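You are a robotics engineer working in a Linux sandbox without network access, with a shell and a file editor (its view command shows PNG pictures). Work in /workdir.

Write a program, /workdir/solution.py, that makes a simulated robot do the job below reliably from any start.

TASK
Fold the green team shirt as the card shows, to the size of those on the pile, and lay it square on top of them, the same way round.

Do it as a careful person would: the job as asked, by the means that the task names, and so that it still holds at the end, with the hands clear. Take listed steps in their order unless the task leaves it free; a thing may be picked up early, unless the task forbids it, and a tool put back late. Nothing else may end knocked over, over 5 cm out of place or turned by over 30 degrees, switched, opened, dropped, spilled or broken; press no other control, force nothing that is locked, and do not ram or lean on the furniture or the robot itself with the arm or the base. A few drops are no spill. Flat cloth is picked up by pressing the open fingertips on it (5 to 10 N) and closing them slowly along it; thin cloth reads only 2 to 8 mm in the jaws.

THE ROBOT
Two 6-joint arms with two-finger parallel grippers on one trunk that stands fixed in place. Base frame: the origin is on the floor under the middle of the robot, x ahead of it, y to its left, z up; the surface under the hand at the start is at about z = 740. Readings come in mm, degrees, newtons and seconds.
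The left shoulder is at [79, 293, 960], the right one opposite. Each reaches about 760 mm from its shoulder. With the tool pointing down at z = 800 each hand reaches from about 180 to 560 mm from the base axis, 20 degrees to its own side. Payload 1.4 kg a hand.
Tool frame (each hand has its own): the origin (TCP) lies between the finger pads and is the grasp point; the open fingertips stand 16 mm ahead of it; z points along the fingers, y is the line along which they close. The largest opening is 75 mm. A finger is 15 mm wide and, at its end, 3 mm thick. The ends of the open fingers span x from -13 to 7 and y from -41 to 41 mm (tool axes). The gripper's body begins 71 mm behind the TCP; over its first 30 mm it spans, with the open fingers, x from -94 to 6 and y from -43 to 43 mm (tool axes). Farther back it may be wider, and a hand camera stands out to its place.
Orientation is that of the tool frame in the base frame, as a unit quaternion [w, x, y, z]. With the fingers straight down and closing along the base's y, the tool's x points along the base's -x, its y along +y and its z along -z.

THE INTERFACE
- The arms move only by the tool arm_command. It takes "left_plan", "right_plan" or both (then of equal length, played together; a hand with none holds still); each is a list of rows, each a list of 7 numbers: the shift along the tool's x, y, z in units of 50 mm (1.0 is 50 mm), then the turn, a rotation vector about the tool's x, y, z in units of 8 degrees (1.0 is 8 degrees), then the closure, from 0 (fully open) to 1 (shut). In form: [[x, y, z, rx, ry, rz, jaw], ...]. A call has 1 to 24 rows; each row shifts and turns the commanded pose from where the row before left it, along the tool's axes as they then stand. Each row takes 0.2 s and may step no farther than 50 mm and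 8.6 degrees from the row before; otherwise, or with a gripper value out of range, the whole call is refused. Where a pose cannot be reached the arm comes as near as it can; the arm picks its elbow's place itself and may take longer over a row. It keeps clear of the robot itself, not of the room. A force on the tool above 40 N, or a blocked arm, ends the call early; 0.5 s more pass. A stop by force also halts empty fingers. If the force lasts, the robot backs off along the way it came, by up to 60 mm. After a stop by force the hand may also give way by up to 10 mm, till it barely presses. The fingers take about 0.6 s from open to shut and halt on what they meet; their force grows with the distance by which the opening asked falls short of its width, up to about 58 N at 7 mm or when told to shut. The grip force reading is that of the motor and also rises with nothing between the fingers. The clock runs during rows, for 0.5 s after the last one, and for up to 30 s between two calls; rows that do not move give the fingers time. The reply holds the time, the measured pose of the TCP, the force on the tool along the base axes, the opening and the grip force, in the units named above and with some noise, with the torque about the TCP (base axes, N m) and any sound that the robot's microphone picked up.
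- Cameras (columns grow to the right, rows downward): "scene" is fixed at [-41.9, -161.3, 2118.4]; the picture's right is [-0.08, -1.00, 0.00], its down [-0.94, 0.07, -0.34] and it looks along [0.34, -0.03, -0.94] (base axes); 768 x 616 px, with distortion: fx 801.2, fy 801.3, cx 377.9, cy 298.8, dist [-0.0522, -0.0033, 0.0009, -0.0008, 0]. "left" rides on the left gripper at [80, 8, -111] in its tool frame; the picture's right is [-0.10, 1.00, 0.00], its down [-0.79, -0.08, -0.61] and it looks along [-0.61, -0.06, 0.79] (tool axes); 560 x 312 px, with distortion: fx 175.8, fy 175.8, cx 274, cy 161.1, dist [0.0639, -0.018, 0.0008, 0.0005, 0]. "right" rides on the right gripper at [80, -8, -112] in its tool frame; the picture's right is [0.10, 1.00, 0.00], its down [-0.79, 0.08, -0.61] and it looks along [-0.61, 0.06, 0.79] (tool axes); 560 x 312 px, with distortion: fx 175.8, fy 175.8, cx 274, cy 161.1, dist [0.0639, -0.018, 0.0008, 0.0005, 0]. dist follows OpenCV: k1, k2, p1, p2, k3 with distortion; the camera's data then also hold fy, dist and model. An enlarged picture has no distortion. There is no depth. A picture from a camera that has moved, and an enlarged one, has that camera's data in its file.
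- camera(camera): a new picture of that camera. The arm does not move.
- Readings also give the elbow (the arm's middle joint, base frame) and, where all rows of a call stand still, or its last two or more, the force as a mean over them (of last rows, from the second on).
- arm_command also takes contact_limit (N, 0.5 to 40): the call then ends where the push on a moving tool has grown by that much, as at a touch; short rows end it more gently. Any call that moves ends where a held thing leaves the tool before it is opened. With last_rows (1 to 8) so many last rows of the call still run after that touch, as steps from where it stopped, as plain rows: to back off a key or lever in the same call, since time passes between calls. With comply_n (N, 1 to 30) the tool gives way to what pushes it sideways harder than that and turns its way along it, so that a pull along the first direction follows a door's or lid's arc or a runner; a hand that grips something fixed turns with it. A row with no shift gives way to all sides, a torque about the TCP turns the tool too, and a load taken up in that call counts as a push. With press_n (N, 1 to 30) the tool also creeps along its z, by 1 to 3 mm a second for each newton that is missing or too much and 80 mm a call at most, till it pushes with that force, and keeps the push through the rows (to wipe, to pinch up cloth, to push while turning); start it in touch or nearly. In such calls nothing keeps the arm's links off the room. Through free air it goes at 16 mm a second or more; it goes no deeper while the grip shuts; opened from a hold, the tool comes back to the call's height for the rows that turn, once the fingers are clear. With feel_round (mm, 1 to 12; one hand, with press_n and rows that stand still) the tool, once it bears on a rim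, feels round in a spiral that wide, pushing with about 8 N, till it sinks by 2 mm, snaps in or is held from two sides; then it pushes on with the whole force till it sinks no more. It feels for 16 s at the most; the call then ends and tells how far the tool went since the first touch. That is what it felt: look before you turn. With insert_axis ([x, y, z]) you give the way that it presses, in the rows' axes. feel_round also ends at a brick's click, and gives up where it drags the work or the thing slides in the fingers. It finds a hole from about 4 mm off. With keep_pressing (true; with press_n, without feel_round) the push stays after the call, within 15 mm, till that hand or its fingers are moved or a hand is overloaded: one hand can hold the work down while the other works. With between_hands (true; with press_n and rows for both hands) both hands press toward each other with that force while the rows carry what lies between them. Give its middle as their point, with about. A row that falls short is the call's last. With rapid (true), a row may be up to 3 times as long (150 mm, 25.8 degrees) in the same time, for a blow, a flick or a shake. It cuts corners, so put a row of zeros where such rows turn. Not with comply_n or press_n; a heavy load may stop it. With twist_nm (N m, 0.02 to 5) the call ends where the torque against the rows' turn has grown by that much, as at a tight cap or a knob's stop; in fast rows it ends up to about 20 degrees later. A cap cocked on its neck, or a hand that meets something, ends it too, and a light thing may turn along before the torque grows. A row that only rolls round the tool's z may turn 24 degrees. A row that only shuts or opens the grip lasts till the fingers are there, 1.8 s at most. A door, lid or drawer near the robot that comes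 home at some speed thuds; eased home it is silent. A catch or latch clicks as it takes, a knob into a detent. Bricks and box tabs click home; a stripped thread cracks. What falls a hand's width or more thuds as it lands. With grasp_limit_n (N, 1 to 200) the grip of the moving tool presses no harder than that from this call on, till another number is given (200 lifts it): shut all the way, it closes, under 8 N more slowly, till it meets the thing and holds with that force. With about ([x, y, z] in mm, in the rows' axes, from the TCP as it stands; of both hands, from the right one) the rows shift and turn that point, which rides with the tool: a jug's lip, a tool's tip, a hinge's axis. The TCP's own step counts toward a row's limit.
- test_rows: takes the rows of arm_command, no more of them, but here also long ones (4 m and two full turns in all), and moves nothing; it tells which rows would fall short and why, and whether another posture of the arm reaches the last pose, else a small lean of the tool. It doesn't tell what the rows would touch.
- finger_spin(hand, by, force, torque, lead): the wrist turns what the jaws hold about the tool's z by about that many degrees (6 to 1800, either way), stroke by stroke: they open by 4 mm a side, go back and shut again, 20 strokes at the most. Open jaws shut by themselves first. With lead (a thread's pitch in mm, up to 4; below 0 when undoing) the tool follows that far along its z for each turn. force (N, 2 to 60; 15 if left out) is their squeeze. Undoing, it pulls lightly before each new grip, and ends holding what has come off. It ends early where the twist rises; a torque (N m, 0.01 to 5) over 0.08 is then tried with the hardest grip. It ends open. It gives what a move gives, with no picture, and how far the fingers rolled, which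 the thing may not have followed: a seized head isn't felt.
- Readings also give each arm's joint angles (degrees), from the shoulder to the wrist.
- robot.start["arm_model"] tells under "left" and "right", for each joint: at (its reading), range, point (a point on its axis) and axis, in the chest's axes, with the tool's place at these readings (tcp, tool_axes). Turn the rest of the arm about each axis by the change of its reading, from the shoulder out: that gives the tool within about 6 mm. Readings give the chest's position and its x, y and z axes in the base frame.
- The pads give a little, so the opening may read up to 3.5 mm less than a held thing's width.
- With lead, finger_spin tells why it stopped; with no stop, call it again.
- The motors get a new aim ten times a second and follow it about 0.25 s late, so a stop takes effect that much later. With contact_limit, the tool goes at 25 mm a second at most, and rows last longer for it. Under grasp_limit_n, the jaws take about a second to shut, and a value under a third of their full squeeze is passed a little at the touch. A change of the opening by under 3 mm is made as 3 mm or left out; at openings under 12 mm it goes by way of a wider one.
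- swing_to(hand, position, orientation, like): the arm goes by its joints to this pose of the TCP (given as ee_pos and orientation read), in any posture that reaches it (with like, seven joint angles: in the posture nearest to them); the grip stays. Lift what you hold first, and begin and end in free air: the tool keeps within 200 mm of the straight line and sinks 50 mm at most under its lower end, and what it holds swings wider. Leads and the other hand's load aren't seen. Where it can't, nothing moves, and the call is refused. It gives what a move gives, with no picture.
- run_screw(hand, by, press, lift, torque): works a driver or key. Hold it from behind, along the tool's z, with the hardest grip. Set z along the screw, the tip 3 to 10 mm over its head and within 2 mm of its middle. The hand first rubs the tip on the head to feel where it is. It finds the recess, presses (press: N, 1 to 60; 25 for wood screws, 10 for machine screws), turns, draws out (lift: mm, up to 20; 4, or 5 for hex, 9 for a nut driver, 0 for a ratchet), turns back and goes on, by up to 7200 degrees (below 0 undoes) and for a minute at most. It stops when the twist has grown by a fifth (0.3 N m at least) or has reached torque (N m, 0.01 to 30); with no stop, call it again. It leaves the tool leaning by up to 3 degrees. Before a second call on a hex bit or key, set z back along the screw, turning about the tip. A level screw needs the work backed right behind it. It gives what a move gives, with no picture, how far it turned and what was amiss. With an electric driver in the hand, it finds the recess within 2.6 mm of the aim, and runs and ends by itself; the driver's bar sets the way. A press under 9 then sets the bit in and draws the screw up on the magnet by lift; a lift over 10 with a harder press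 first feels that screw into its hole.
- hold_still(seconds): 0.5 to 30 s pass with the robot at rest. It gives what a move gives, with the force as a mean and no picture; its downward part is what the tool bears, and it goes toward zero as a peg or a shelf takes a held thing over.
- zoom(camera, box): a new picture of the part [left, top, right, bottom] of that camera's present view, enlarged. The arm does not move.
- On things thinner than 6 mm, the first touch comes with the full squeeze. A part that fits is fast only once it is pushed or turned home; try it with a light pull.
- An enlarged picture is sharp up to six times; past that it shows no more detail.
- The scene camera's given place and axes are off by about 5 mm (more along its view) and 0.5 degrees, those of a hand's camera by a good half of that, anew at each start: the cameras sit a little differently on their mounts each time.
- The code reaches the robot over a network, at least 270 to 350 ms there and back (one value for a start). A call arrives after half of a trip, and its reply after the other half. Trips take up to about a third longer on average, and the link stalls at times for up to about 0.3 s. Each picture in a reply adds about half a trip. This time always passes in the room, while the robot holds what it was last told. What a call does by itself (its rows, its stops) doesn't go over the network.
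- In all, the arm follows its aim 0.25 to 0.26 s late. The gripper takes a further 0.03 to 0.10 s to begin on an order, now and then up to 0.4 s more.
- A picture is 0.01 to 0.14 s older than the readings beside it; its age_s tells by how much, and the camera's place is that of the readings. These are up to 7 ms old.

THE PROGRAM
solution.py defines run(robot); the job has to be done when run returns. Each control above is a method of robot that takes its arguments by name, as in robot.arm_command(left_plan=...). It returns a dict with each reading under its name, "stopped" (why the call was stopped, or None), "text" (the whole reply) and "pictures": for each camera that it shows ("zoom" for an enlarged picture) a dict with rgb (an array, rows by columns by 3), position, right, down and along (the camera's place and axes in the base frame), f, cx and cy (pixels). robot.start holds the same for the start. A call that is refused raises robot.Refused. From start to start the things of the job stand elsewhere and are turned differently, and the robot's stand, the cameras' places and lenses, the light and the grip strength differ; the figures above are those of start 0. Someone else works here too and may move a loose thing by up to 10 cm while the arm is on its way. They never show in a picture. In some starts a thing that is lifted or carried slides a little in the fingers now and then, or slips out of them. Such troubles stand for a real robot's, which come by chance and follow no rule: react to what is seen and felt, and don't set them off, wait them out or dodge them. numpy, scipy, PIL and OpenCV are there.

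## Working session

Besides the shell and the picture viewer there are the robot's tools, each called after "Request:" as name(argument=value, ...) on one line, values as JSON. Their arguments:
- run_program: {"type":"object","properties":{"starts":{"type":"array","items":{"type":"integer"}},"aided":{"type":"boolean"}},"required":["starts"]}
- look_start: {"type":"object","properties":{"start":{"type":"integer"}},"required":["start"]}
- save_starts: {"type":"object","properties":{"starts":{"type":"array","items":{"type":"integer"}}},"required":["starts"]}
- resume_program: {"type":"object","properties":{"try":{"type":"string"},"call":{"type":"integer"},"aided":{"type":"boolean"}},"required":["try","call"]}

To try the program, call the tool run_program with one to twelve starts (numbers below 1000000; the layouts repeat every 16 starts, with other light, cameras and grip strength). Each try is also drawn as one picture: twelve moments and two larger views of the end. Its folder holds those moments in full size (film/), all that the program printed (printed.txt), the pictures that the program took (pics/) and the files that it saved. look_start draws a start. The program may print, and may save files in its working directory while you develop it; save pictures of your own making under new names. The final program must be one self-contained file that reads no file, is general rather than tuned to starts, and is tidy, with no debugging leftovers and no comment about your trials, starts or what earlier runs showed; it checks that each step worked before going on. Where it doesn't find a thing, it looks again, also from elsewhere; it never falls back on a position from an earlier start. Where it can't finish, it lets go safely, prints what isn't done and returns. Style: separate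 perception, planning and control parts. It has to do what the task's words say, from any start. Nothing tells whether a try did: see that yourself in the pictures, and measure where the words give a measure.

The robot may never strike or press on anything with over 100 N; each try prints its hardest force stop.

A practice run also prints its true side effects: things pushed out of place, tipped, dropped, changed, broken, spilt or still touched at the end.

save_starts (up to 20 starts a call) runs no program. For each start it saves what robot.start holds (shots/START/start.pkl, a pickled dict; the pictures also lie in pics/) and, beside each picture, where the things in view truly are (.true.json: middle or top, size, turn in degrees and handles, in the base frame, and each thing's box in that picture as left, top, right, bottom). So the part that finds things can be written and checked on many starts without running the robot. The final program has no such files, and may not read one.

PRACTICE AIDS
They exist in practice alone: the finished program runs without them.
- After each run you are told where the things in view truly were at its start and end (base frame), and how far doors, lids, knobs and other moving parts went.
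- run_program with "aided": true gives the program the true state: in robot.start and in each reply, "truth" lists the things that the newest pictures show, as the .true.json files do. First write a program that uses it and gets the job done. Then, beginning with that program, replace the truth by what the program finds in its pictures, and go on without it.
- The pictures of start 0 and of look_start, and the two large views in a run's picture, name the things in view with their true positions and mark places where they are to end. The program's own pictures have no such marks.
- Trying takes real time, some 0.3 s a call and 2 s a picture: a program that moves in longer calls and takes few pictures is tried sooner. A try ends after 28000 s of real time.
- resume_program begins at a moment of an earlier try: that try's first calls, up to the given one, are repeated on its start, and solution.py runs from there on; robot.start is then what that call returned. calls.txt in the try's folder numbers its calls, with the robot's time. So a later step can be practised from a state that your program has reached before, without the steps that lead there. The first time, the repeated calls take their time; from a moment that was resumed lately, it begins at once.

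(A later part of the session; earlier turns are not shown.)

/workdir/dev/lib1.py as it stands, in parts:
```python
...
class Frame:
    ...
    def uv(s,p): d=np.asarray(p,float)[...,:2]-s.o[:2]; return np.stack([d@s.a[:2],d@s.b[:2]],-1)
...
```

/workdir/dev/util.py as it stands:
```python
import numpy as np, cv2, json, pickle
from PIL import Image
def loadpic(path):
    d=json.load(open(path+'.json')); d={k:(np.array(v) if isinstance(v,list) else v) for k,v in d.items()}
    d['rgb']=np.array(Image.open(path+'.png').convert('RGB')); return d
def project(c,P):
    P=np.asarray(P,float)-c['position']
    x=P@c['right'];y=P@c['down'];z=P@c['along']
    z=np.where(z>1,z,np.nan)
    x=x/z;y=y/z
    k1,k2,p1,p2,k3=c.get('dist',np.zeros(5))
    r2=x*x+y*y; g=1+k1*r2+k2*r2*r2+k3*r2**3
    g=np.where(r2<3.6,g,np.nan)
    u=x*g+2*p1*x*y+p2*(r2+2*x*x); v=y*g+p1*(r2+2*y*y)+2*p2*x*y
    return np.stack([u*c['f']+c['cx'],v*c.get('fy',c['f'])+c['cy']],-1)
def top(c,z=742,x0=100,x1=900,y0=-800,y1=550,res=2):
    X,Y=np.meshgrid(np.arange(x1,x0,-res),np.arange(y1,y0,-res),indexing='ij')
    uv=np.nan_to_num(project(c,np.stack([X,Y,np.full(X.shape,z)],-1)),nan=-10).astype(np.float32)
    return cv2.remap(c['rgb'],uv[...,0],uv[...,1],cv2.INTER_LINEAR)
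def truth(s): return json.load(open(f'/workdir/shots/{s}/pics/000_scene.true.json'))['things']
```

```bash
cd /workdir/runs; ls 009_start20 009_start20/pics 009_start20/film; cat 009_start20/log.txt | cut -c1-260 | tail -70
```

```text
009_start20:
calls.txt
film
film.png
log.txt
pics
printed.txt
solution.py

009_start20/film:
00_0s.png
01_14s.png
02_34s.png
03_45s.png
04_52s.png
05_69s.png
06_81s.png
07_92s.png
08_101s.png
09_105s.png
10_118s.png
11_119s.png

009_start20/pics:
000_left.json
000_left.png
000_right.json
000_right.png
000_scene.json
000_scene.png
008_left.json
008_left.png
009_scene.json
009_scene.png
017_right.json
017_right.png
018_scene.json
018_scene.png
023_left.json
023_left.png
027_scene.json
027_scene.png
029_scene.json
029_scene.png
031_scene.json
031_scene.png
032_left.json
032_left.png
033_right.json
033_right.png
038_right.json
038_right.png
039_scene.json
039_scene.png
043_right.json
043_right.png
044_scene.json
044_scene.png
047_right.json
047_right.png
049_scene.json
049_scene.png
051_scene.json
051_scene.png
054_scene.json
054_scene.png
056_scene.json
056_scene.png
058_scene.json
058_scene.png
060_scene.json
060_scene.png
062_right.json
062_right.png
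065_scene.json
065_scene.png
  c11 t=33.6 rt=519 right cmd=[574. 106. 773.] err=[ 3.2 -2.7  4.3] rot=[-0.2 -0.1 -0.9] F=[2.2, 2.6, 0.2] op=2.4 g=53.9
  c12 t=37.4 rt=564 right cmd=[454. -95. 947.] err=[ 0.1  1.6 -2.3] rot=[-0.3 -0.   0.2] F=[-4.0, -3.8, -2.4] op=75.2 g=0.0
  c14 pic ('right', 'scene') {'name': 'green team shirt', 'centre': [486.0, 66.0, 747.0], 'corners': [[216.0, 119.0, 753.0], [251.0, -76.0, 757.0], [715.0, 6.0, 745.0], [673.0, 200.0, 744.0]], 'top_z': 768.0, 'own_corners': [[260.0, -67.0, 752.0], [225.0, 110.
MARK sides 14 {"left": [[300.0, 480.0, 980.0], [-0.51563, 2.92426, 0.04511], 75.0], "right": [[453.52, -95.44, 947.11], [-0.30322, 2.91739, 0.03187], 75.0]}
  c15 t=42.3 rt=574 left cmd=[281. 156. 887.] err=[ 0.3  0.8 -0.6] rot=[0.3 0.6 0.5] F=[5.9, -0.1, 1.3] op=74.8 g=0.1
  c15 t=42.3 rt=574 right cmd=[324. -89. 887.] err=[-0.4 -1.9 -1.4] rot=[-0.6  0.4 -0.4] F=[3.2, 0.5, 0.2] op=75.2 g=0.0
  fit hem left margin 10 at 0 of 1 why 5 [-80.  19.   0.] [-80.  19.   0.] [-80.  19.   0.]
  fit  left margin 15 at 0 of 3 why 1 [-80.  19.   0.] [-80.  19.   0.] [-80.  19.   0.]
  fit hem right margin 31 at 0 of 1 why 5 [100.  19.   0.] [100.  19.   0.] [100.  19.   0.]
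  fit  right margin 10 at 0 of 3 why 1 [100.  19.   0.] [100.  19.   0.] [100.  19.   0.]
  test every row is in reach
  c17 t=44.7 rt=579 left cmd=[231.  96. 787.] err=[ 0.7 -0.5  2.3] rot=[-0.5  0.1 -0.1] F=[1.1, 0.2, 2.1] op=56.0 g=0.1
  c17 t=44.7 rt=579 right cmd=[256. -49. 787.] err=[0.3 0.6 2.1] rot=[ 0.2 -0.1 -0.3] F=[-1.0, -1.4, 1.6] op=55.6 g=0.0
  c18 pic ('left',) {'name': 'green team shirt', 'centre': [486.0, 66.0, 747.0], 'corners': [[216.0, 119.0, 753.0], [251.0, -76.0, 757.0], [715.0, 6.0, 745.0], [673.0, 200.0, 744.0]], 'top_z': 768.0, 'own_corners': [[260.0, -67.0, 752.0], [225.0, 110.0, 746.0]
  c19 t=48.5 rt=698 left cmd=[258. 101. 753.] err=[-2.  -7.5 10.5] rot=[-1.8  0.8  0.3] F=[-0.8, 1.5, 12.5] op=3.6 g=53.7
  c19 t=48.5 rt=698 right cmd=[284. -44. 753.] err=[0.8 7.3 7.1] rot=[ 1.7 -0.6  0. ] F=[-3.5, -0.8, 4.5] op=4.8 g=53.8
  fit lift left margin 14 at 10 of 11 why 1 [-80.  19.   0.] [-80.  19.   0.] [-80.  19.   0.]
  fit lift right margin 10 at 10 of 11 why 1 [100.  19.   0.] [100.  19.   0.] [100.  19.   0.]
  c20 t=51.6 rt=806 left cmd=[ 249.   99. 1037.] err=[-0.6 -0.7 -1.2] rot=[-0.4 -0.2 -0.1] F=[-1.2, 3.3, -3.6] op=3.6 g=53.8
  c20 t=51.6 rt=806 right cmd=[ 275.  -46. 1037.] err=[ 0.5  2.3 -0.3] rot=[0.8 0.2 0.1] F=[-2.6, -3.4, -4.6] op=4.8 g=54.1
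  c21 pic ('scene',) {'name': 'green team shirt', 'centre': [346.0, 34.0, 830.0], 'corners': [[233.0, 129.0, 1016.0], [254.0, -50.0, 1039.0], [524.0, -38.0, 745.0], [485.0, 156.0, 746.0]], 'top_z': 1053.0, 'own_corners': [[273.0, -53.0, 1037.0], [242.0, 104.0,
  fit lay hem left margin 14 at 0 of 16 why 1 [-80.  19.   0.] [-80.  19.   0.] [-80.  19.   0.]
  fit lay hem right margin 10 at 0 of 16 why 1 [100.  19.   0.] [100.  19.   0.] [100.  19.  -4.]
  c22 t=56.1 rt=948 left cmd=[447. 119. 789.] err=[ 1.8 -1.9  2.6] rot=[-0.  -0.4 -0. ] F=[-0.3, -0.5, 1.5] op=3.6 g=54.2
  c22 t=56.1 rt=948 right cmd=[472. -26. 789.] err=[0.3 2.1 5.9] rot=[ 0.1 -0.3 -0.1] F=[2.7, 0.8, -0.6] op=4.8 g=53.6
  c23 pic ('scene',) {'name': 'green team shirt', 'centre': [394.0, 36.0, 754.0], 'corners': [[283.0, 117.0, 757.0], [310.0, -76.0, 757.0], [523.0, -39.0, 746.0], [484.0, 156.0, 746.0]], 'top_z': 811.0, 'own_corners': [[471.0, -37.0, 795.0], [440.0, 118.0, 774
  c24 t=60.6 rt=1049 left cmd=[328. 188. 947.] err=[ 0.1 -0.1 -1.5] rot=[ 0.   0.1 -0.6] F=[4.6, -2.2, 1.2] op=74.4 g=0.1
  c24 t=60.6 rt=1049 right cmd=[ 379. -103.  947.] err=[ 1.2  0.3 -0.9] rot=[ 0.3 -0.2 -0.2] F=[6.9, 1.7, 2.6] op=74.8 g=0.0
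  c27 pic ('scene', 'left', 'right') {'name': 'green team shirt', 'centre': [398.0, 37.0, 752.0], 'corners': [[282.0, 117.0, 757.0], [310.0, -76.0, 756.0], [538.0, -26.0, 763.0], [484.0, 156.0, 746.0]], 'top_z': 788.0, 'own_corners': [[520.0, -27.0, 769.0], [4
MARK hem 27 {"left": [[327.89, 188.04, 947.27], [1.45355, 2.51947, -0.19136], 75.0], "right": [[379.32, -102.52, 947.27], [-1.88463, 2.24456, 0.24812], 75.0]}
  fit spin right margin 33 at 0 of 19 why 0 [114.  13.   0.] [45. 13.  0.] [-25.  13.   0.]
  c28 t=65.3 rt=1059 left cmd=[300. 480. 980.] err=[ 1.5 -1.4 -0.4] rot=[ 0.  -0.4 -0.8] F=[-2.7, -3.2, -1.1] op=74.4 g=0.1
  c28 t=65.3 rt=1059 right cmd=[405.  46. 818.] err=[0.6 0.3 4.3] rot=[-0.  -0.1 -0.2] F=[-1.7, -0.6, -0.3] op=74.8 g=0.1
  c30 t=72.5 rt=1261 right cmd=[363. -41. 843.] err=[-0.1 -0.3 -2.8] rot=[-0.2  0.1  0.3] F=[-2.5, -0.7, -3.0] op=74.8 g=0.0
  c32 pic ('right', 'scene') {'name': 'green team shirt', 'centre': [376.0, -10.0, 752.0], 'corners': [[279.0, 92.0, 757.0], [295.0, -141.0, 757.0], [488.0, -109.0, 746.0], [474.0, 92.0, 749.0]], 'top_z': 782.0, 'own_corners': [[296.0, -123.0, 765.0], [413.0, 
MARK spun 32 {"left": [[300.0, 480.0, 980.0], [-0.51563, 2.92426, 0.04511], 75.0], "right": [[362.93, -41.34, 843.16], [0.62227, 2.85198, -0.0709], 75.0]}
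  fit spin right margin 58 at 0 of 7 why 1 [61. 13.  0.] [41. 13.  0.] [20. 13.  0.]
  c33 t=77.2 rt=1268 left cmd=[300. 480. 980.] err=[ 1.7 -1.4  0. ] rot=[-0.  -0.4 -0.7] F=[-1.3, -1.0, -1.0] op=74.4 g=0.0
  c33 t=77.2 rt=1268 right cmd=[386. -16. 818.] err=[ 2.1 -1.4  2.5] rot=[-0.3  0.  -0.4] F=[-6.3, -4.9, 0.6] op=74.8 g=0.2
  c34 t=81.1 rt=1336 right cmd=[363. -39. 843.] err=[-1.4  0.1 -2.3] rot=[-0.3  0.2  0.1] F=[-1.2, 0.2, -2.3] op=74.8 g=0.1
  c36 pic ('right', 'scene') {'name': 'green team shirt', 'centre': [368.0, -14.0, 752.0], 'corners': [[234.0, -84.0, 757.0], [409.0, -157.0, 746.0], [504.0, 20.0, 748.0], [340.0, 124.0, 757.0]], 'top_z': 781.0, 'own_corners': [[243.0, -69.0, 765.0], [334.0, -
MARK spun 36 {"left": [[300.0, 480.0, 980.0], [-0.51563, 2.92426, 0.04511], 75.0], "right": [[363.02, -38.88, 843.16], [-0.51701, 2.87154, 0.05891], 75.0]}
  fit clamp right margin 19 at 0 of 2 why 3 [152. -42.   0.] [152. -42.   0.] [152. -42.   0.]
  fit carry right margin 6 at 28 of 48 why 1 [152. -42.   0.] [ 78. -42. -12.] [ 61. -42.   0.]
[[152. 152. 152. 152. 152. 144. 124.  98.  78.  68.  64.  61.  61.  61.
   61.  61.]
 [-42. -42. -42. -42. -42. -42. -42. -42. -42. -42. -42. -42. -42. -42.
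  -42. -42.]
 [  0.   0.   0.   0.   0.   0.   0.  -6. -12. -12. -12.  -6.   0.   0.
    0.   0.]]
  c37 t=87.6 rt=1346 right cmd=[466.  40. 811.] err=[-0.6 -0.1  2.5] rot=[ 0.2 -0.  -0.1] F=[-1.3, -2.3, 1.4] op=72.0 g=0.1
  c38 pic ('right',) {'name': 'green team shirt', 'centre': [368.0, -14.0, 752.0], 'corners': [[234.0, -84.0, 757.0], [409.0, -157.0, 746.0], [504.0, 20.0, 748.0], [340.0, 124.0, 757.0]], 'top_z': 781.0, 'own_corners': [[243.0, -69.0, 765.0], [334.0, -136.0, 7
  c39 t=91.4 rt=1424 right cmd=[449.   8. 750.] err=[10.6 14.9 26.7] rot=[ 2.5 -4.   0.1] F=[0.8, 3.0, 6.3] op=4.4 g=9.8
  c40 pic ('scene',) {'name': 'green team shirt', 'centre': [374.0, -5.0, 751.0], 'corners': [[236.0, -65.0, 758.0], [411.0, -148.0, 746.0], [508.0, 24.0, 756.0], [361.0, 120.0, 750.0]], 'top_z': 780.0, 'own_corners': [[247.0, -50.0, 765.0], [336.0, -126.0, 74
  c41 t=95.4 rt=1517 right cmd=[ 381. -121.  967.] err=[-1.7  0.2 -2.3] rot=[-0.7  0.4  0.1] F=[1.7, 5.2, 0.4] op=4.0 g=7.6
  c42 pic ('scene',) {'name': 'green team shirt', 'centre': [334.0, -89.0, 848.0], 'corners': [[230.0, -77.0, 771.0], [351.0, -172.0, 753.0], [436.0, -130.0, 786.0], [280.0, -15.0, 813.0]], 'top_z': 968.0, 'own_corners': [[240.0, -78.0, 755.0], [357.0, -144.0,
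  c43 t=100.7 rt=1638 right cmd=[ 460. -558. 1033.] err=[0.7 2.3 0.2] rot=[0.4 0.2 0.3] F=[-2.4, 0.3, -1.8] op=3.6 g=5.6
  c44 pic ('scene',) {'name': 'green team shirt', 'centre': [484.0, -510.0, 914.0], 'corners': [[426.0, -588.0, 982.0], [461.0, -608.0, 972.0], [549.0, -447.0, 843.0], [483.0, -408.0, 830.0]], 'top_z': 1036.0, 'own_corners': [[487.0, -425.0, 814.0], [438.0, -5
  c45 t=104.2 rt=1716 right cmd=[ 364. -505.  935.] err=[ 0.8 -0.7 -1.7] rot=[-0.   0.1 -0.2] F=[5.5, -0.6, -0.1] op=3.6 g=5.5
  c46 pic ('scene',) {'name': 'green team shirt', 'centre': [442.0, -493.0, 836.0], 'corners': [[340.0, -555.0, 913.0], [458.0, -613.0, 752.0], [548.0, -446.0, 752.0], [433.0, -385.0, 893.0]], 'top_z': 932.0, 'own_corners': [[513.0, -446.0, 746.0], [438.0, -51
  c47 t=107.3 rt=1793 right cmd=[ 271. -453.  836.] err=[ 8.5 -2.1  2. ] rot=[-1.1 -2.  -0.3] F=[3.5, -1.5, 1.7] op=4.0 g=7.8
  c48 pic ('scene',) {'name': 'green team shirt', 'centre': [388.0, -462.0, 815.0], 'corners': [[252.0, -502.0, 825.0], [426.0, -598.0, 774.0], [530.0, -437.0, 789.0], [349.0, -340.0, 822.0]], 'top_z': 843.0, 'own_corners': [[507.0, -450.0, 793.0], [429.0, -51
release margin [43, 26, 28]
  c49 t=110.5 rt=1851 right cmd=[ 236. -434.  896.] err=[-0.7  1.2 -1.6] rot=[ 0.2 -0.  -0.2] F=[-0.4, 1.1, -2.3] op=30.0 g=0.1
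  c50 pic ('scene',) {'name': 'green team shirt', 'centre': [385.0, -459.0, 814.0], 'corners': [[248.0, -503.0, 818.0], [435.0, -596.0, 784.0], [530.0, -433.0, 798.0], [344.0, -330.0, 810.0]], 'top_z': 842.0, 'own_corners': [[505.0, -447.0, 797.0], [429.0, -51
  c51 t=114.7 rt=1856 right cmd=[ 384. -455.  969.] err=[-1.3  1.7  0.9] rot=[-0.2  0.   0.2] F=[-3.9, 2.2, -3.1] op=75.2 g=0.2
  c52 pic ('right',) {'name': 'green team shirt', 'centre': [385.0, -459.0, 814.0], 'corners': [[248.0, -503.0, 818.0], [435.0, -596.0, 784.0], [530.0, -433.0, 798.0], [344.0, -330.0, 810.0]], 'top_z': 842.0, 'own_corners': [[505.0, -447.0, 797.0], [429.0, -51
  c53 t=118.3 rt=1861 right cmd=[ 330.    0. 1000.] err=[-0.5  0.7  2.2] rot=[ 0.6 -0.1  0.3] F=[-1.0, -0.5, 0.6] op=75.2 g=0.0
  c54 pic ('scene',) {'name': 'green team shirt', 'centre': [385.0, -459.0, 814.0], 'corners': [[248.0, -503.0, 818.0], [435.0, -596.0, 784.0], [530.0, -433.0, 798.0], [344.0, -330.0, 810.0]], 'top_z': 842.0, 'own_corners': [[505.0, -447.0, 797.0], [429.0, -51
MARK end 54 {"left": [[300.0, 480.0, 980.0], [-0.51563, 2.92426, 0.04511], 75.0], "right": [[330.0, 0.0, 1000.0], [-0.76928, 2.87098, 0.0673], 75.0]}
```

View /workdir/runs/009_start20/film.png

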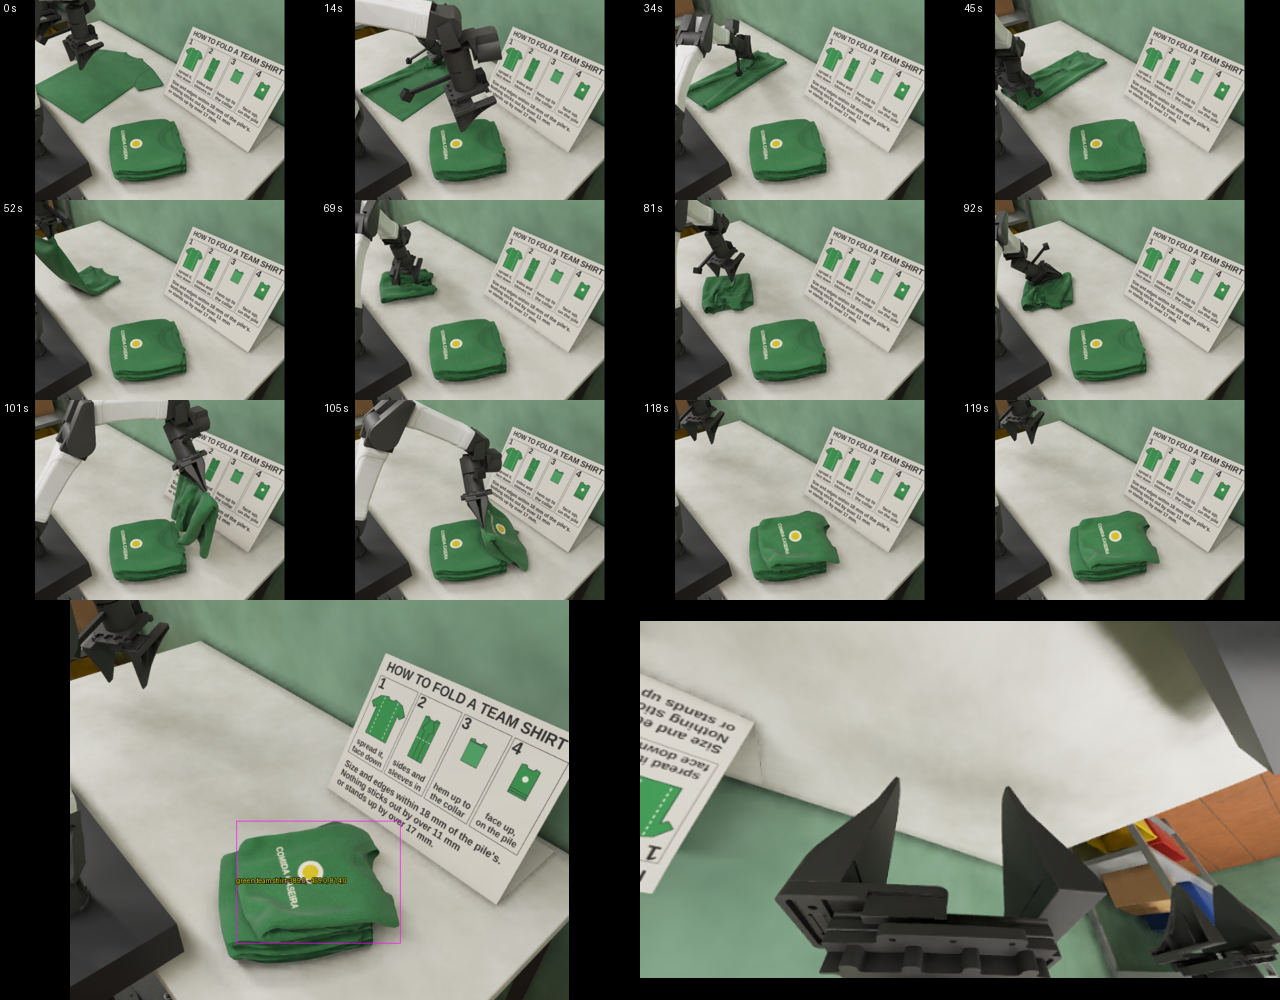

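```bash
cd /workdir/runs; cat ../dev/mont.py; for k in 13 29 45 61 36 52 34; do echo $k; ls 009_start$k/pics | grep png | tr '\n' ' '; echo; done; grep -h -E "STOP|test" 009_start{13,4,2,18,50}/log.txt | cut -c1-330
```

```text
import sys,glob
from PIL import Image,ImageDraw
def mont(files,out='/tmp/a.png',cols=3,W=600):
    ims=[]
    for f in files:
        im=Image.open(f).convert('RGB'); im=im.resize((W,int(im.height*W/im.width)),Image.LANCZOS); ImageDraw.Draw(im).text((4,4),'/'.join(f.split('/')[-3::2]),fill=(255,255,0)); ims.append(im)
    rows=[ims[i:i+cols] for i in range(0,len(ims),cols)]
    M=Image.new('RGB',(W*cols,sum(max(i.height for i in r) for r in rows))); y=0
    for r in rows:
        for k,i in enumerate(r): M.paste(i,(k*W,y))
        y+=max(i.height for i in r)
    M.save(out)
if __name__=='__main__':
    mont(sys.argv[3:],cols=int(sys.argv[1]),W=int(sys.argv[2]))
13
000_left.png 000_right.png 000_scene.png 008_left.png 009_scene.png 017_right.png 018_scene.png 023_left.png 027_scene.png 029_scene.png 031_scene.png 032_left.png 033_right.png 038_right.png 039_scene.png 043_right.png 044_scene.png 046_right.png 049_scene.png 051_scene.png 
29
000_left.png 000_right.png 000_scene.png 008_left.png 009_scene.png 017_right.png 018_scene.png 024_left.png 028_scene.png 030_scene.png 032_scene.png 033_left.png 034_right.png 039_right.png 040_scene.png 044_right.png 045_scene.png 047_right.png 050_scene.png 052_scene.png 054_scene.png 056_scene.png 058_scene.png 060_scene.png 062_right.png 065_scene.png 
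45
000_left.png 000_right.png 000_scene.png 008_left.png 009_scene.png 017_right.png 018_scene.png 024_left.png 028_scene.png 030_scene.png 032_scene.png 033_left.png 034_right.png 039_right.png 040_scene.png 044_right.png 045_scene.png 047_right.png 050_scene.png 052_scene.png 054_scene.png 056_scene.png 058_scene.png 060_scene.png 062_right.png 065_scene.png 
61
000_left.png 000_right.png 000_scene.png 008_left.png 009_scene.png 017_right.png 018_scene.png 024_left.png 028_scene.png 030_scene.png 032_scene.png 033_left.png 034_right.png 039_right.png 040_scene.png 044_right.png 045_scene.png 047_right.png 050_scene.png 052_scene.png 054_scene.png 056_scene.png 058_scene.png 060_scene.png 062_right.png 065_scene.png 
36
000_left.png 000_right.png 000_scene.png 008_left.png 009_scene.png 017_right.png 018_scene.png 027_left.png 031_scene.png 033_scene.png 035_scene.png 036_left.png 037_right.png 042_right.png 043_scene.png 047_right.png 048_scene.png 051_right.png 053_scene.png 055_scene.png 057_scene.png 059_scene.png 061_scene.png 063_scene.png 065_right.png 068_scene.png 
52
000_left.png 000_right.png 000_scene.png 008_left.png 009_scene.png 017_right.png 018_scene.png 027_left.png 031_scene.png 033_scene.png 035_scene.png 036_left.png 037_right.png 042_right.png 043_scene.png 047_right.png 048_scene.png 051_right.png 053_scene.png 055_scene.png 057_scene.png 059_scene.png 061_scene.png 063_scene.png 065_right.png 068_scene.png 
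34
000_left.png 000_right.png 000_scene.png 008_left.png 009_scene.png 017_right.png 018_scene.png 027_left.png 031_scene.png 033_scene.png 035_scene.png 036_left.png 037_right.png 043_right.png 044_scene.png 048_right.png 049_scene.png 051_right.png 054_scene.png 056_scene.png 060_scene.png 062_scene.png 064_scene.png 066_scene.png 068_right.png 071_scene.png 
  test every row is in reach
   STOP stopped in row 6 (right hand): the held thing left the tool; the commanded pose is now the measured one []
  test left hand would fall short: row 2 (row 2: the arm would meet the robot's body; short by 54.0 mm and 0.0 degrees; another posture of the arm reaches the last pose) right hand would fall short: row 1, 2
  test left hand would fall short: row 2 (row 2: the arm would meet the robot's body; short by 57.0 mm and 0.0 degrees; another posture of the arm reaches the last pose)
  test left hand would fall short: row 2 (row 2: the arm would meet the robot's body; short by 59.0 mm and 0.0 degrees; another posture of the arm reaches the last pose)
  test every row is in reach
   STOP None ["left hand out of reach, approached as far as the arm can: row 6 (row 6: the arm would meet the robot's body; short by 16.0 mm and 0.0 degrees)"]
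  test left hand would fall short: row 2, 4 (row 2: the arm would meet the robot's body; short by 32.0 mm and 0.0 degrees; another posture of the arm reaches the last pose) right hand would fall short: row 2
  test left hand would fall short: row 2 (row 2: the arm would meet the robot's body; short by 26.0 mm and 0.0 degrees; another posture of the arm reaches the last pose) right hand would fall short: row 2 (r
  test left hand would fall short: row 2 (row 2: the arm would meet the robot's body; short by 58.0 mm and 0.0 degrees; another posture of the arm reaches the last pose) right hand would fall short: row 2 (r
  test left hand would fall short: row 2 (row 2: the arm would meet the robot's body; short by 58.0 mm and 0.0 degrees; another posture of the arm reaches the last pose) right hand would fall short: row 2 (r
  test left hand would fall short: row 2 (row 2: the arm would meet the robot's body; short by 60.0 mm and 0.0 degrees; another posture of the arm reaches the last pose) right hand would fall short: row 2 (r
   STOP None ["right hand out of reach, approached as far as the arm can: row 5 (row 5: the arm would meet the robot's body; short by 7.0 mm and 0.0 degrees)"]
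  test left hand would fall short: row 2, 3, 4, 5 (row 2: the arm would meet the robot's body; short by 35.0 mm and 0.0 degrees; another posture of the arm reaches the last pose) right hand would fall short:
  test left hand would fall short: row 2 (row 2: the arm would meet the robot's body; short by 30.0 mm and 0.0 degrees; another posture of the arm reaches the last pose) right hand would fall short: row 2 (r
  test left hand would fall short: row 2 (row 2: the arm would meet the robot's body; short by 25.0 mm and 0.0 degrees; another posture of the arm reaches the last pose) right hand would fall short: row 2 (r
  test left hand would fall short: row 2 (row 2: the arm would meet the robot's body; short by 43.0 mm and 0.0 degrees; another posture of the arm reaches the last pose) right hand would fall short: row 2 (r
  test left hand would fall short: row 2 (row 2: the arm would meet the robot's body; short by 39.0 mm and 0.0 degrees; another posture of the arm reaches the last pose) right hand would fall short: row 2 (r
   STOP None ["right hand out of reach, approached as far as the arm can: row 5 (row 5: the arm would meet the robot's body; short by 16.0 mm and 0.0 degrees)"]
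  test left hand would fall short: row 2, 4 (row 2: the arm would meet the robot's body; short by 50.0 mm and 0.0 degrees; another posture of the arm reaches the last pose) right hand would fall short: row 1
  test left hand would fall short: row 2 (row 2: the arm would meet the robot's body; short by 65.0 mm and 0.0 degrees; another posture of the arm reaches the last pose) right hand would fall short: row 1, 2
  test left hand would fall short: row 2 (row 2: the arm would meet the robot's body; short by 67.0 mm and 0.0 degrees; another posture of the arm reaches the last pose) right hand would fall short: row 1, 2
  test left hand would fall short: row 2 (row 2: the arm would meet the robot's body; short by 67.0 mm and 0.0 degrees; another posture of the arm reaches the last pose) right hand would fall short: row 1, 2
  test left hand would fall short: row 2 (row 2: the arm would meet the robot's body; short by 69.0 mm and 0.0 degrees; another posture of the arm reaches the last pose) right hand would fall short: row 1, 2
   STOP None ["right hand out of reach, approached as far as the arm can: row 6 (row 6: the arm would meet the robot's body; short by 17.0 mm and 0.0 degrees)"]
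```

```bash
cd /workdir/runs; python3 ../dev/mont.py 4 480 009_start20/pics/0{31_scene,32_left,38_right,43_right,47_right,49_scene,51_scene,54_scene,56_scene,58_scene,60_scene,62_right}.png
```

```text
(no output)
```

View /tmp/a.png

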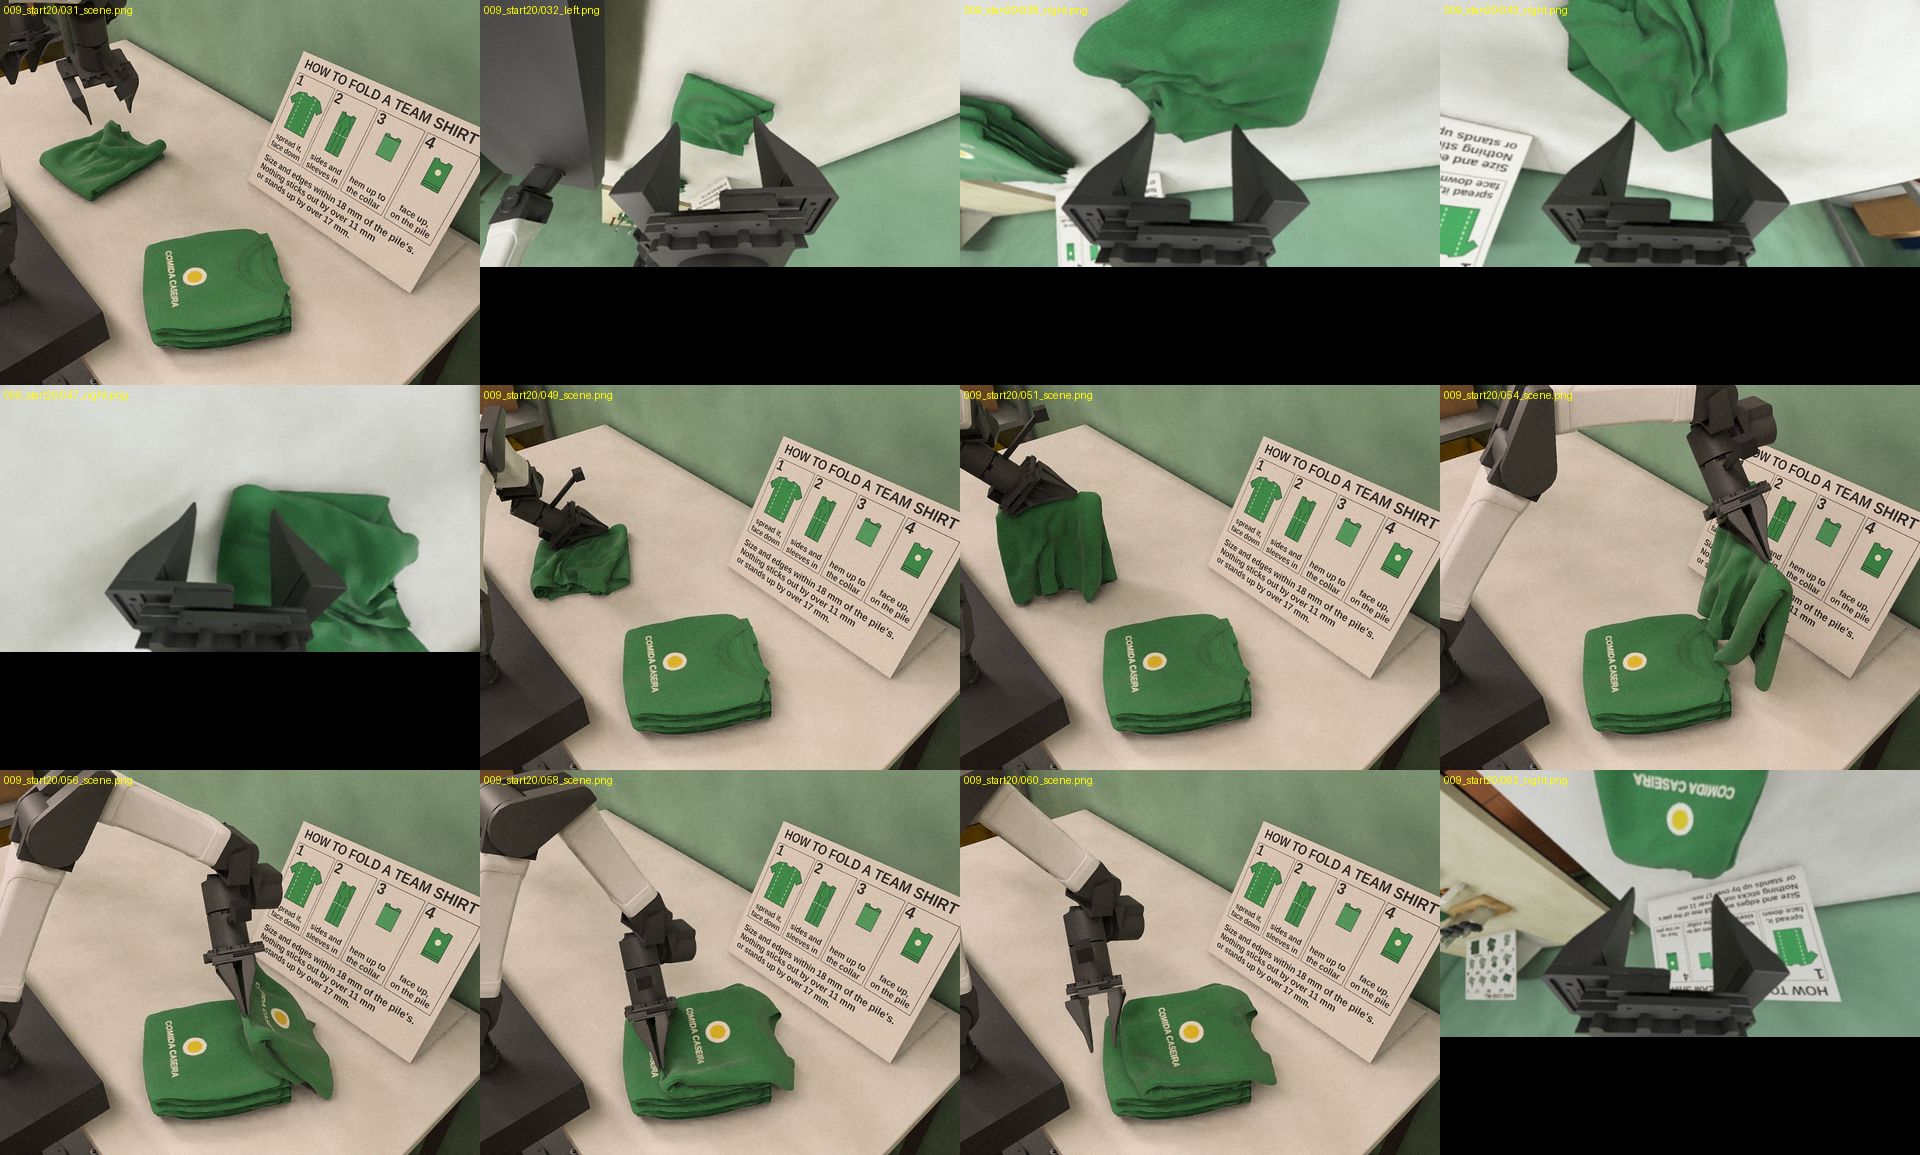

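```bash
cd /workdir/runs; python3 ../dev/mont.py 5 400 009_start29/pics/0{47_right,50_scene,52_scene,54_scene,65_scene}.png 009_start45/pics/0{47_right,50_scene,52_scene,54_scene,65_scene}.png 009_start61/pics/0{47_right,50_scene,52_scene,54_scene,65_scene}.png 009_start13/pics/0{31_scene,44_scene,46_right,49_scene,51_scene}.png; cp /tmp/a.png /tmp/b.png;  python3 ../dev/mont.py 5 400 009_start36/pics/0{51_right,53_scene,55_scene,57_scene,68_scene}.png 009_start52/pics/0{51_right,53_scene,55_scene,57_scene,68_scene}.png 009_start34/pics/0{51_right,54_scene,56_scene,60_scene,71_scene}.png; grep -h -A1 -E "pic \('right',\)" 009_start{13,29,45,61,20,36,52,34}/log.txt | grep -E "op=" | grep -v "op=75" | cut -c1-150
```

```text
  c39 t=89.9 rt=1321 right cmd=[378.  77. 750.] err=[ 6.7 12.7 24. ] rot=[ 3.6 -1.4  0.1] F=[0.4, 0.3, 4.9] op=0.5 g=6.3
  c40 t=91.2 rt=1352 right cmd=[383.  61. 750.] err=[12.  11.9 24.2] rot=[ 3.6 -2.6 -0.1] F=[-5.2, 0.3, 7.8] op=27.0 g=43.7
  c40 t=90.3 rt=1354 right cmd=[396.  80. 752.] err=[ 9.9 10.2 26.1] rot=[ 3.5 -1.9  0.2] F=[-1.8, 0.3, 7.9] op=0.0 g=39.3
  c40 t=93.2 rt=1389 right cmd=[386.  70. 747.] err=[10.5 13.  24. ] rot=[ 4.1 -2.  -0.3] F=[2.3, 0.9, 5.3] op=5.9 g=19.0
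  c54 t=118.9 rt=1818 right cmd=[ 330.    0. 1000.] err=[-1.9  0.3 -2. ] rot=[0.4 0.  0.1] F=[-4.8, -5.6, -4.1] op=74.7 g=0.1
  c39 t=91.4 rt=1424 right cmd=[449.   8. 750.] err=[10.6 14.9 26.7] rot=[ 2.5 -4.   0.1] F=[0.8, 3.0, 6.3] op=4.4 g=9.8
  c43 t=92.0 rt=1412 right cmd=[465.  17. 752.] err=[10.9 11.4 28.5] rot=[ 2.2 -3.7 -0. ] F=[1.7, 3.8, 6.5] op=2.1 g=46.0
  c57 t=118.5 rt=1811 right cmd=[ 330.    0. 1000.] err=[ 0.5 -0.3  3.3] rot=[ 0.5 -0.1  0.2] F=[4.3, 5.3, 2.9] op=74.9 g=0.1
  c43 t=92.3 rt=1417 right cmd=[462.  10. 747.] err=[11.  12.9 24.5] rot=[ 2.8 -3.9 -0.2] F=[0.9, 3.6, 4.3] op=6.4 g=13.7
  c43 t=94.6 rt=1366 right cmd=[462. -26. 752.] err=[12.2 11.6 29.6] rot=[ 2.  -4.1  0.2] F=[1.5, 3.3, 7.2] op=5.8 g=8.0
  c58 t=123.9 rt=1840 right cmd=[ 330.   -0. 1000.] err=[-0.2  0.6 -1.9] rot=[0.1 0.2 0. ] F=[7.6, 8.0, 3.6] op=74.9 g=0.2
```

View /tmp/b.png

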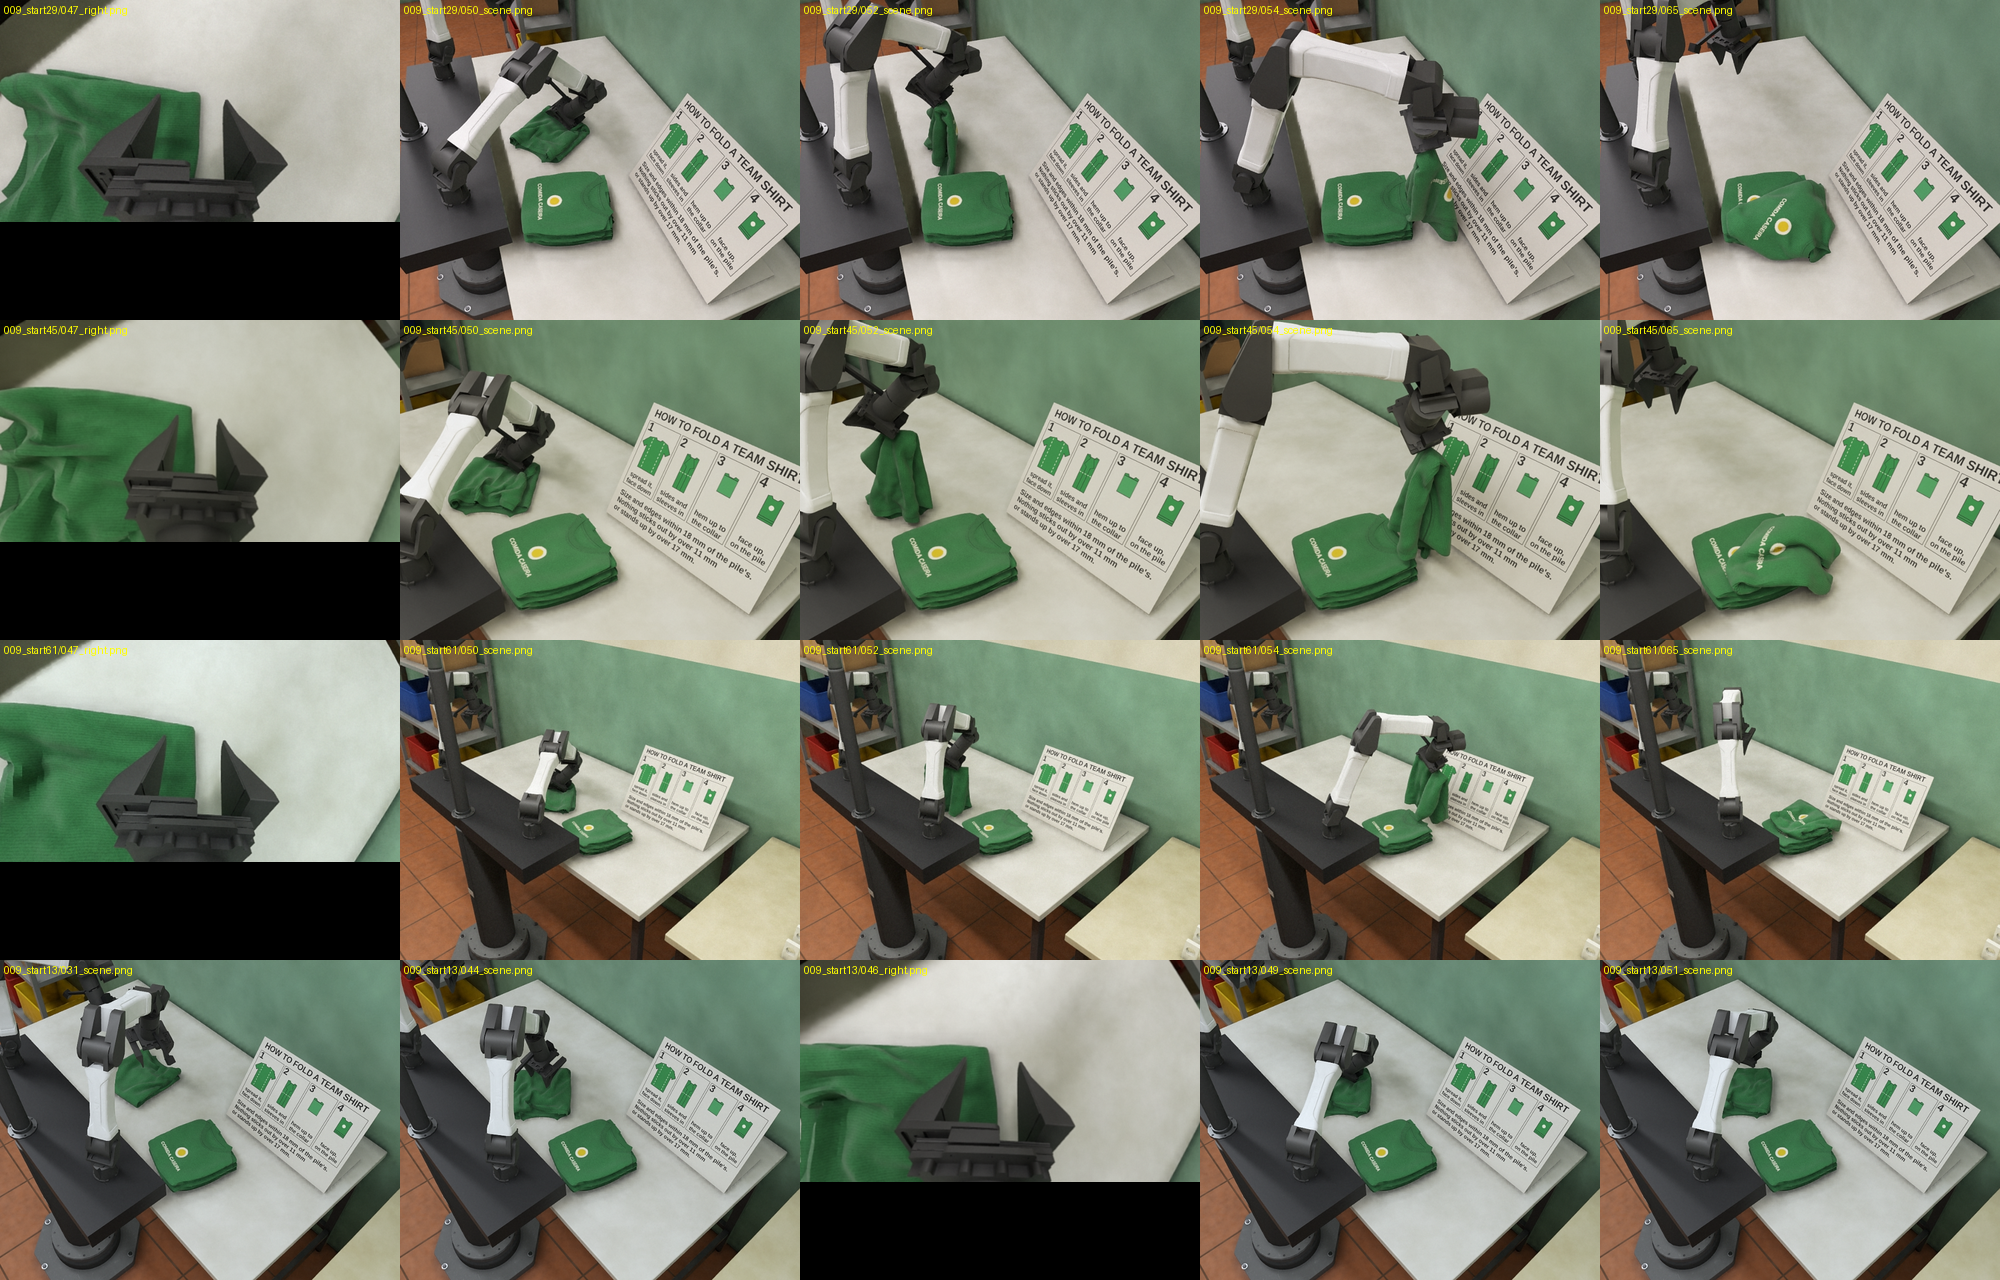

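View /tmp/a.png

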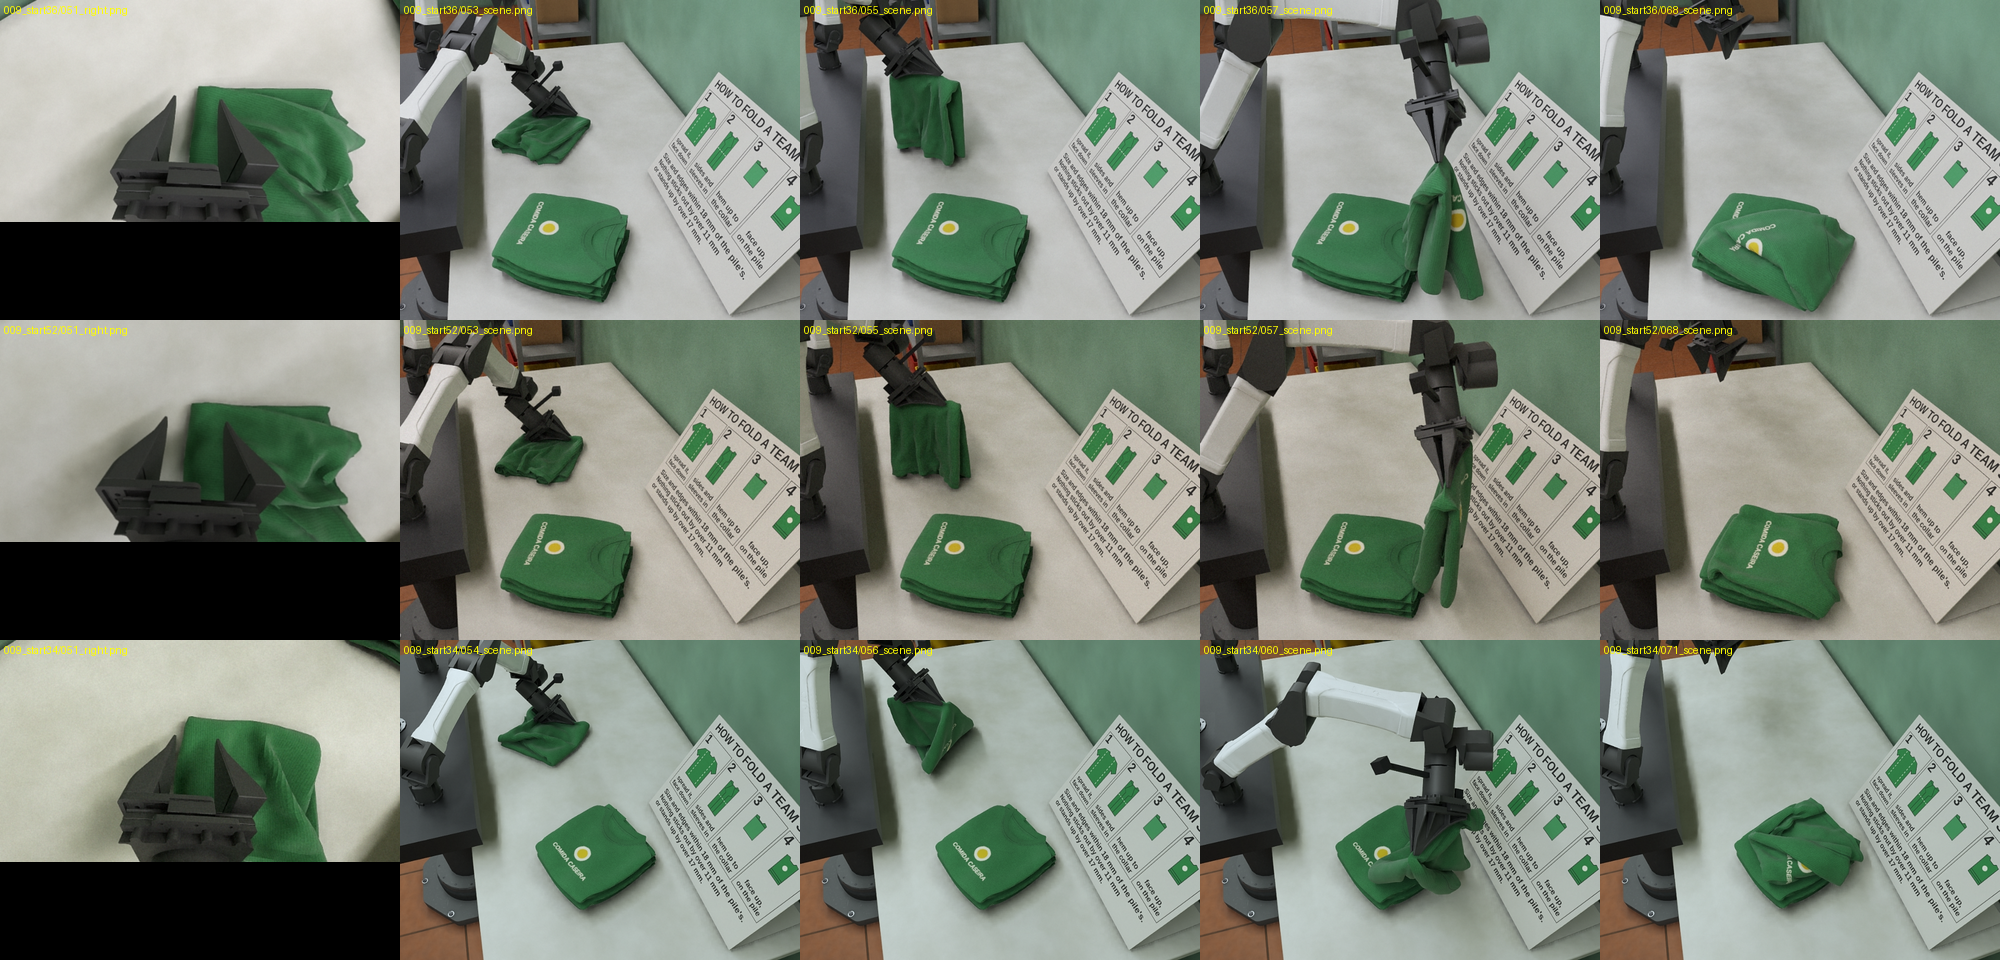

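```bash
cd /workdir/runs; cat > ../dev/crop.py <<'E'
import sys,numpy as np
sys.path.insert(0,'/workdir/dev')
from util import *
from PIL import Image,ImageDraw
def crop(f,P,half=170,W=500):
    c=loadpic(f); uv=project(c,np.array(P,float)); d=np.linalg.norm(np.array(P)-c['position']); h=half*c['f']/d
    im=Image.fromarray((255*(c['rgb']/255.)**.7).astype(np.uint8)).crop((int(uv[0]-h),int(uv[1]-h),int(uv[0]+h),int(uv[1]+h))).resize((W,W),Image.BICUBIC)
    ImageDraw.Draw(im).text((4,4),f,fill=(255,255,0)); return im
def sheet(ims,cols,out='/tmp/a.png'):
    W,H=ims[0].size; M=Image.new('RGB',(W*cols,H*(-(-len(ims)//cols))))
    for i,m in enumerate(ims): M.paste(m,(i%cols*W,i//cols*H))
    M.save(out)
E
python3 - <<'E'
import sys; sys.path.insert(0,'/workdir/dev')
from crop import *
ims=[]
for k,a,b in [(20,49,51),(52,53,55),(36,53,55),(45,50,52)]:
    ims+=[crop(f'009_start{k}/pics/0{a}_scene',[420,10,790],160)]
for k,a,b in [(20,49,51),(52,53,55),(36,53,55),(45,50,52)]:
    ims+=[crop(f'009_start{k}/pics/0{b}_scene',[320,-90,900],190)]
sheet(ims,4)
E
```

```text
(no output)
```

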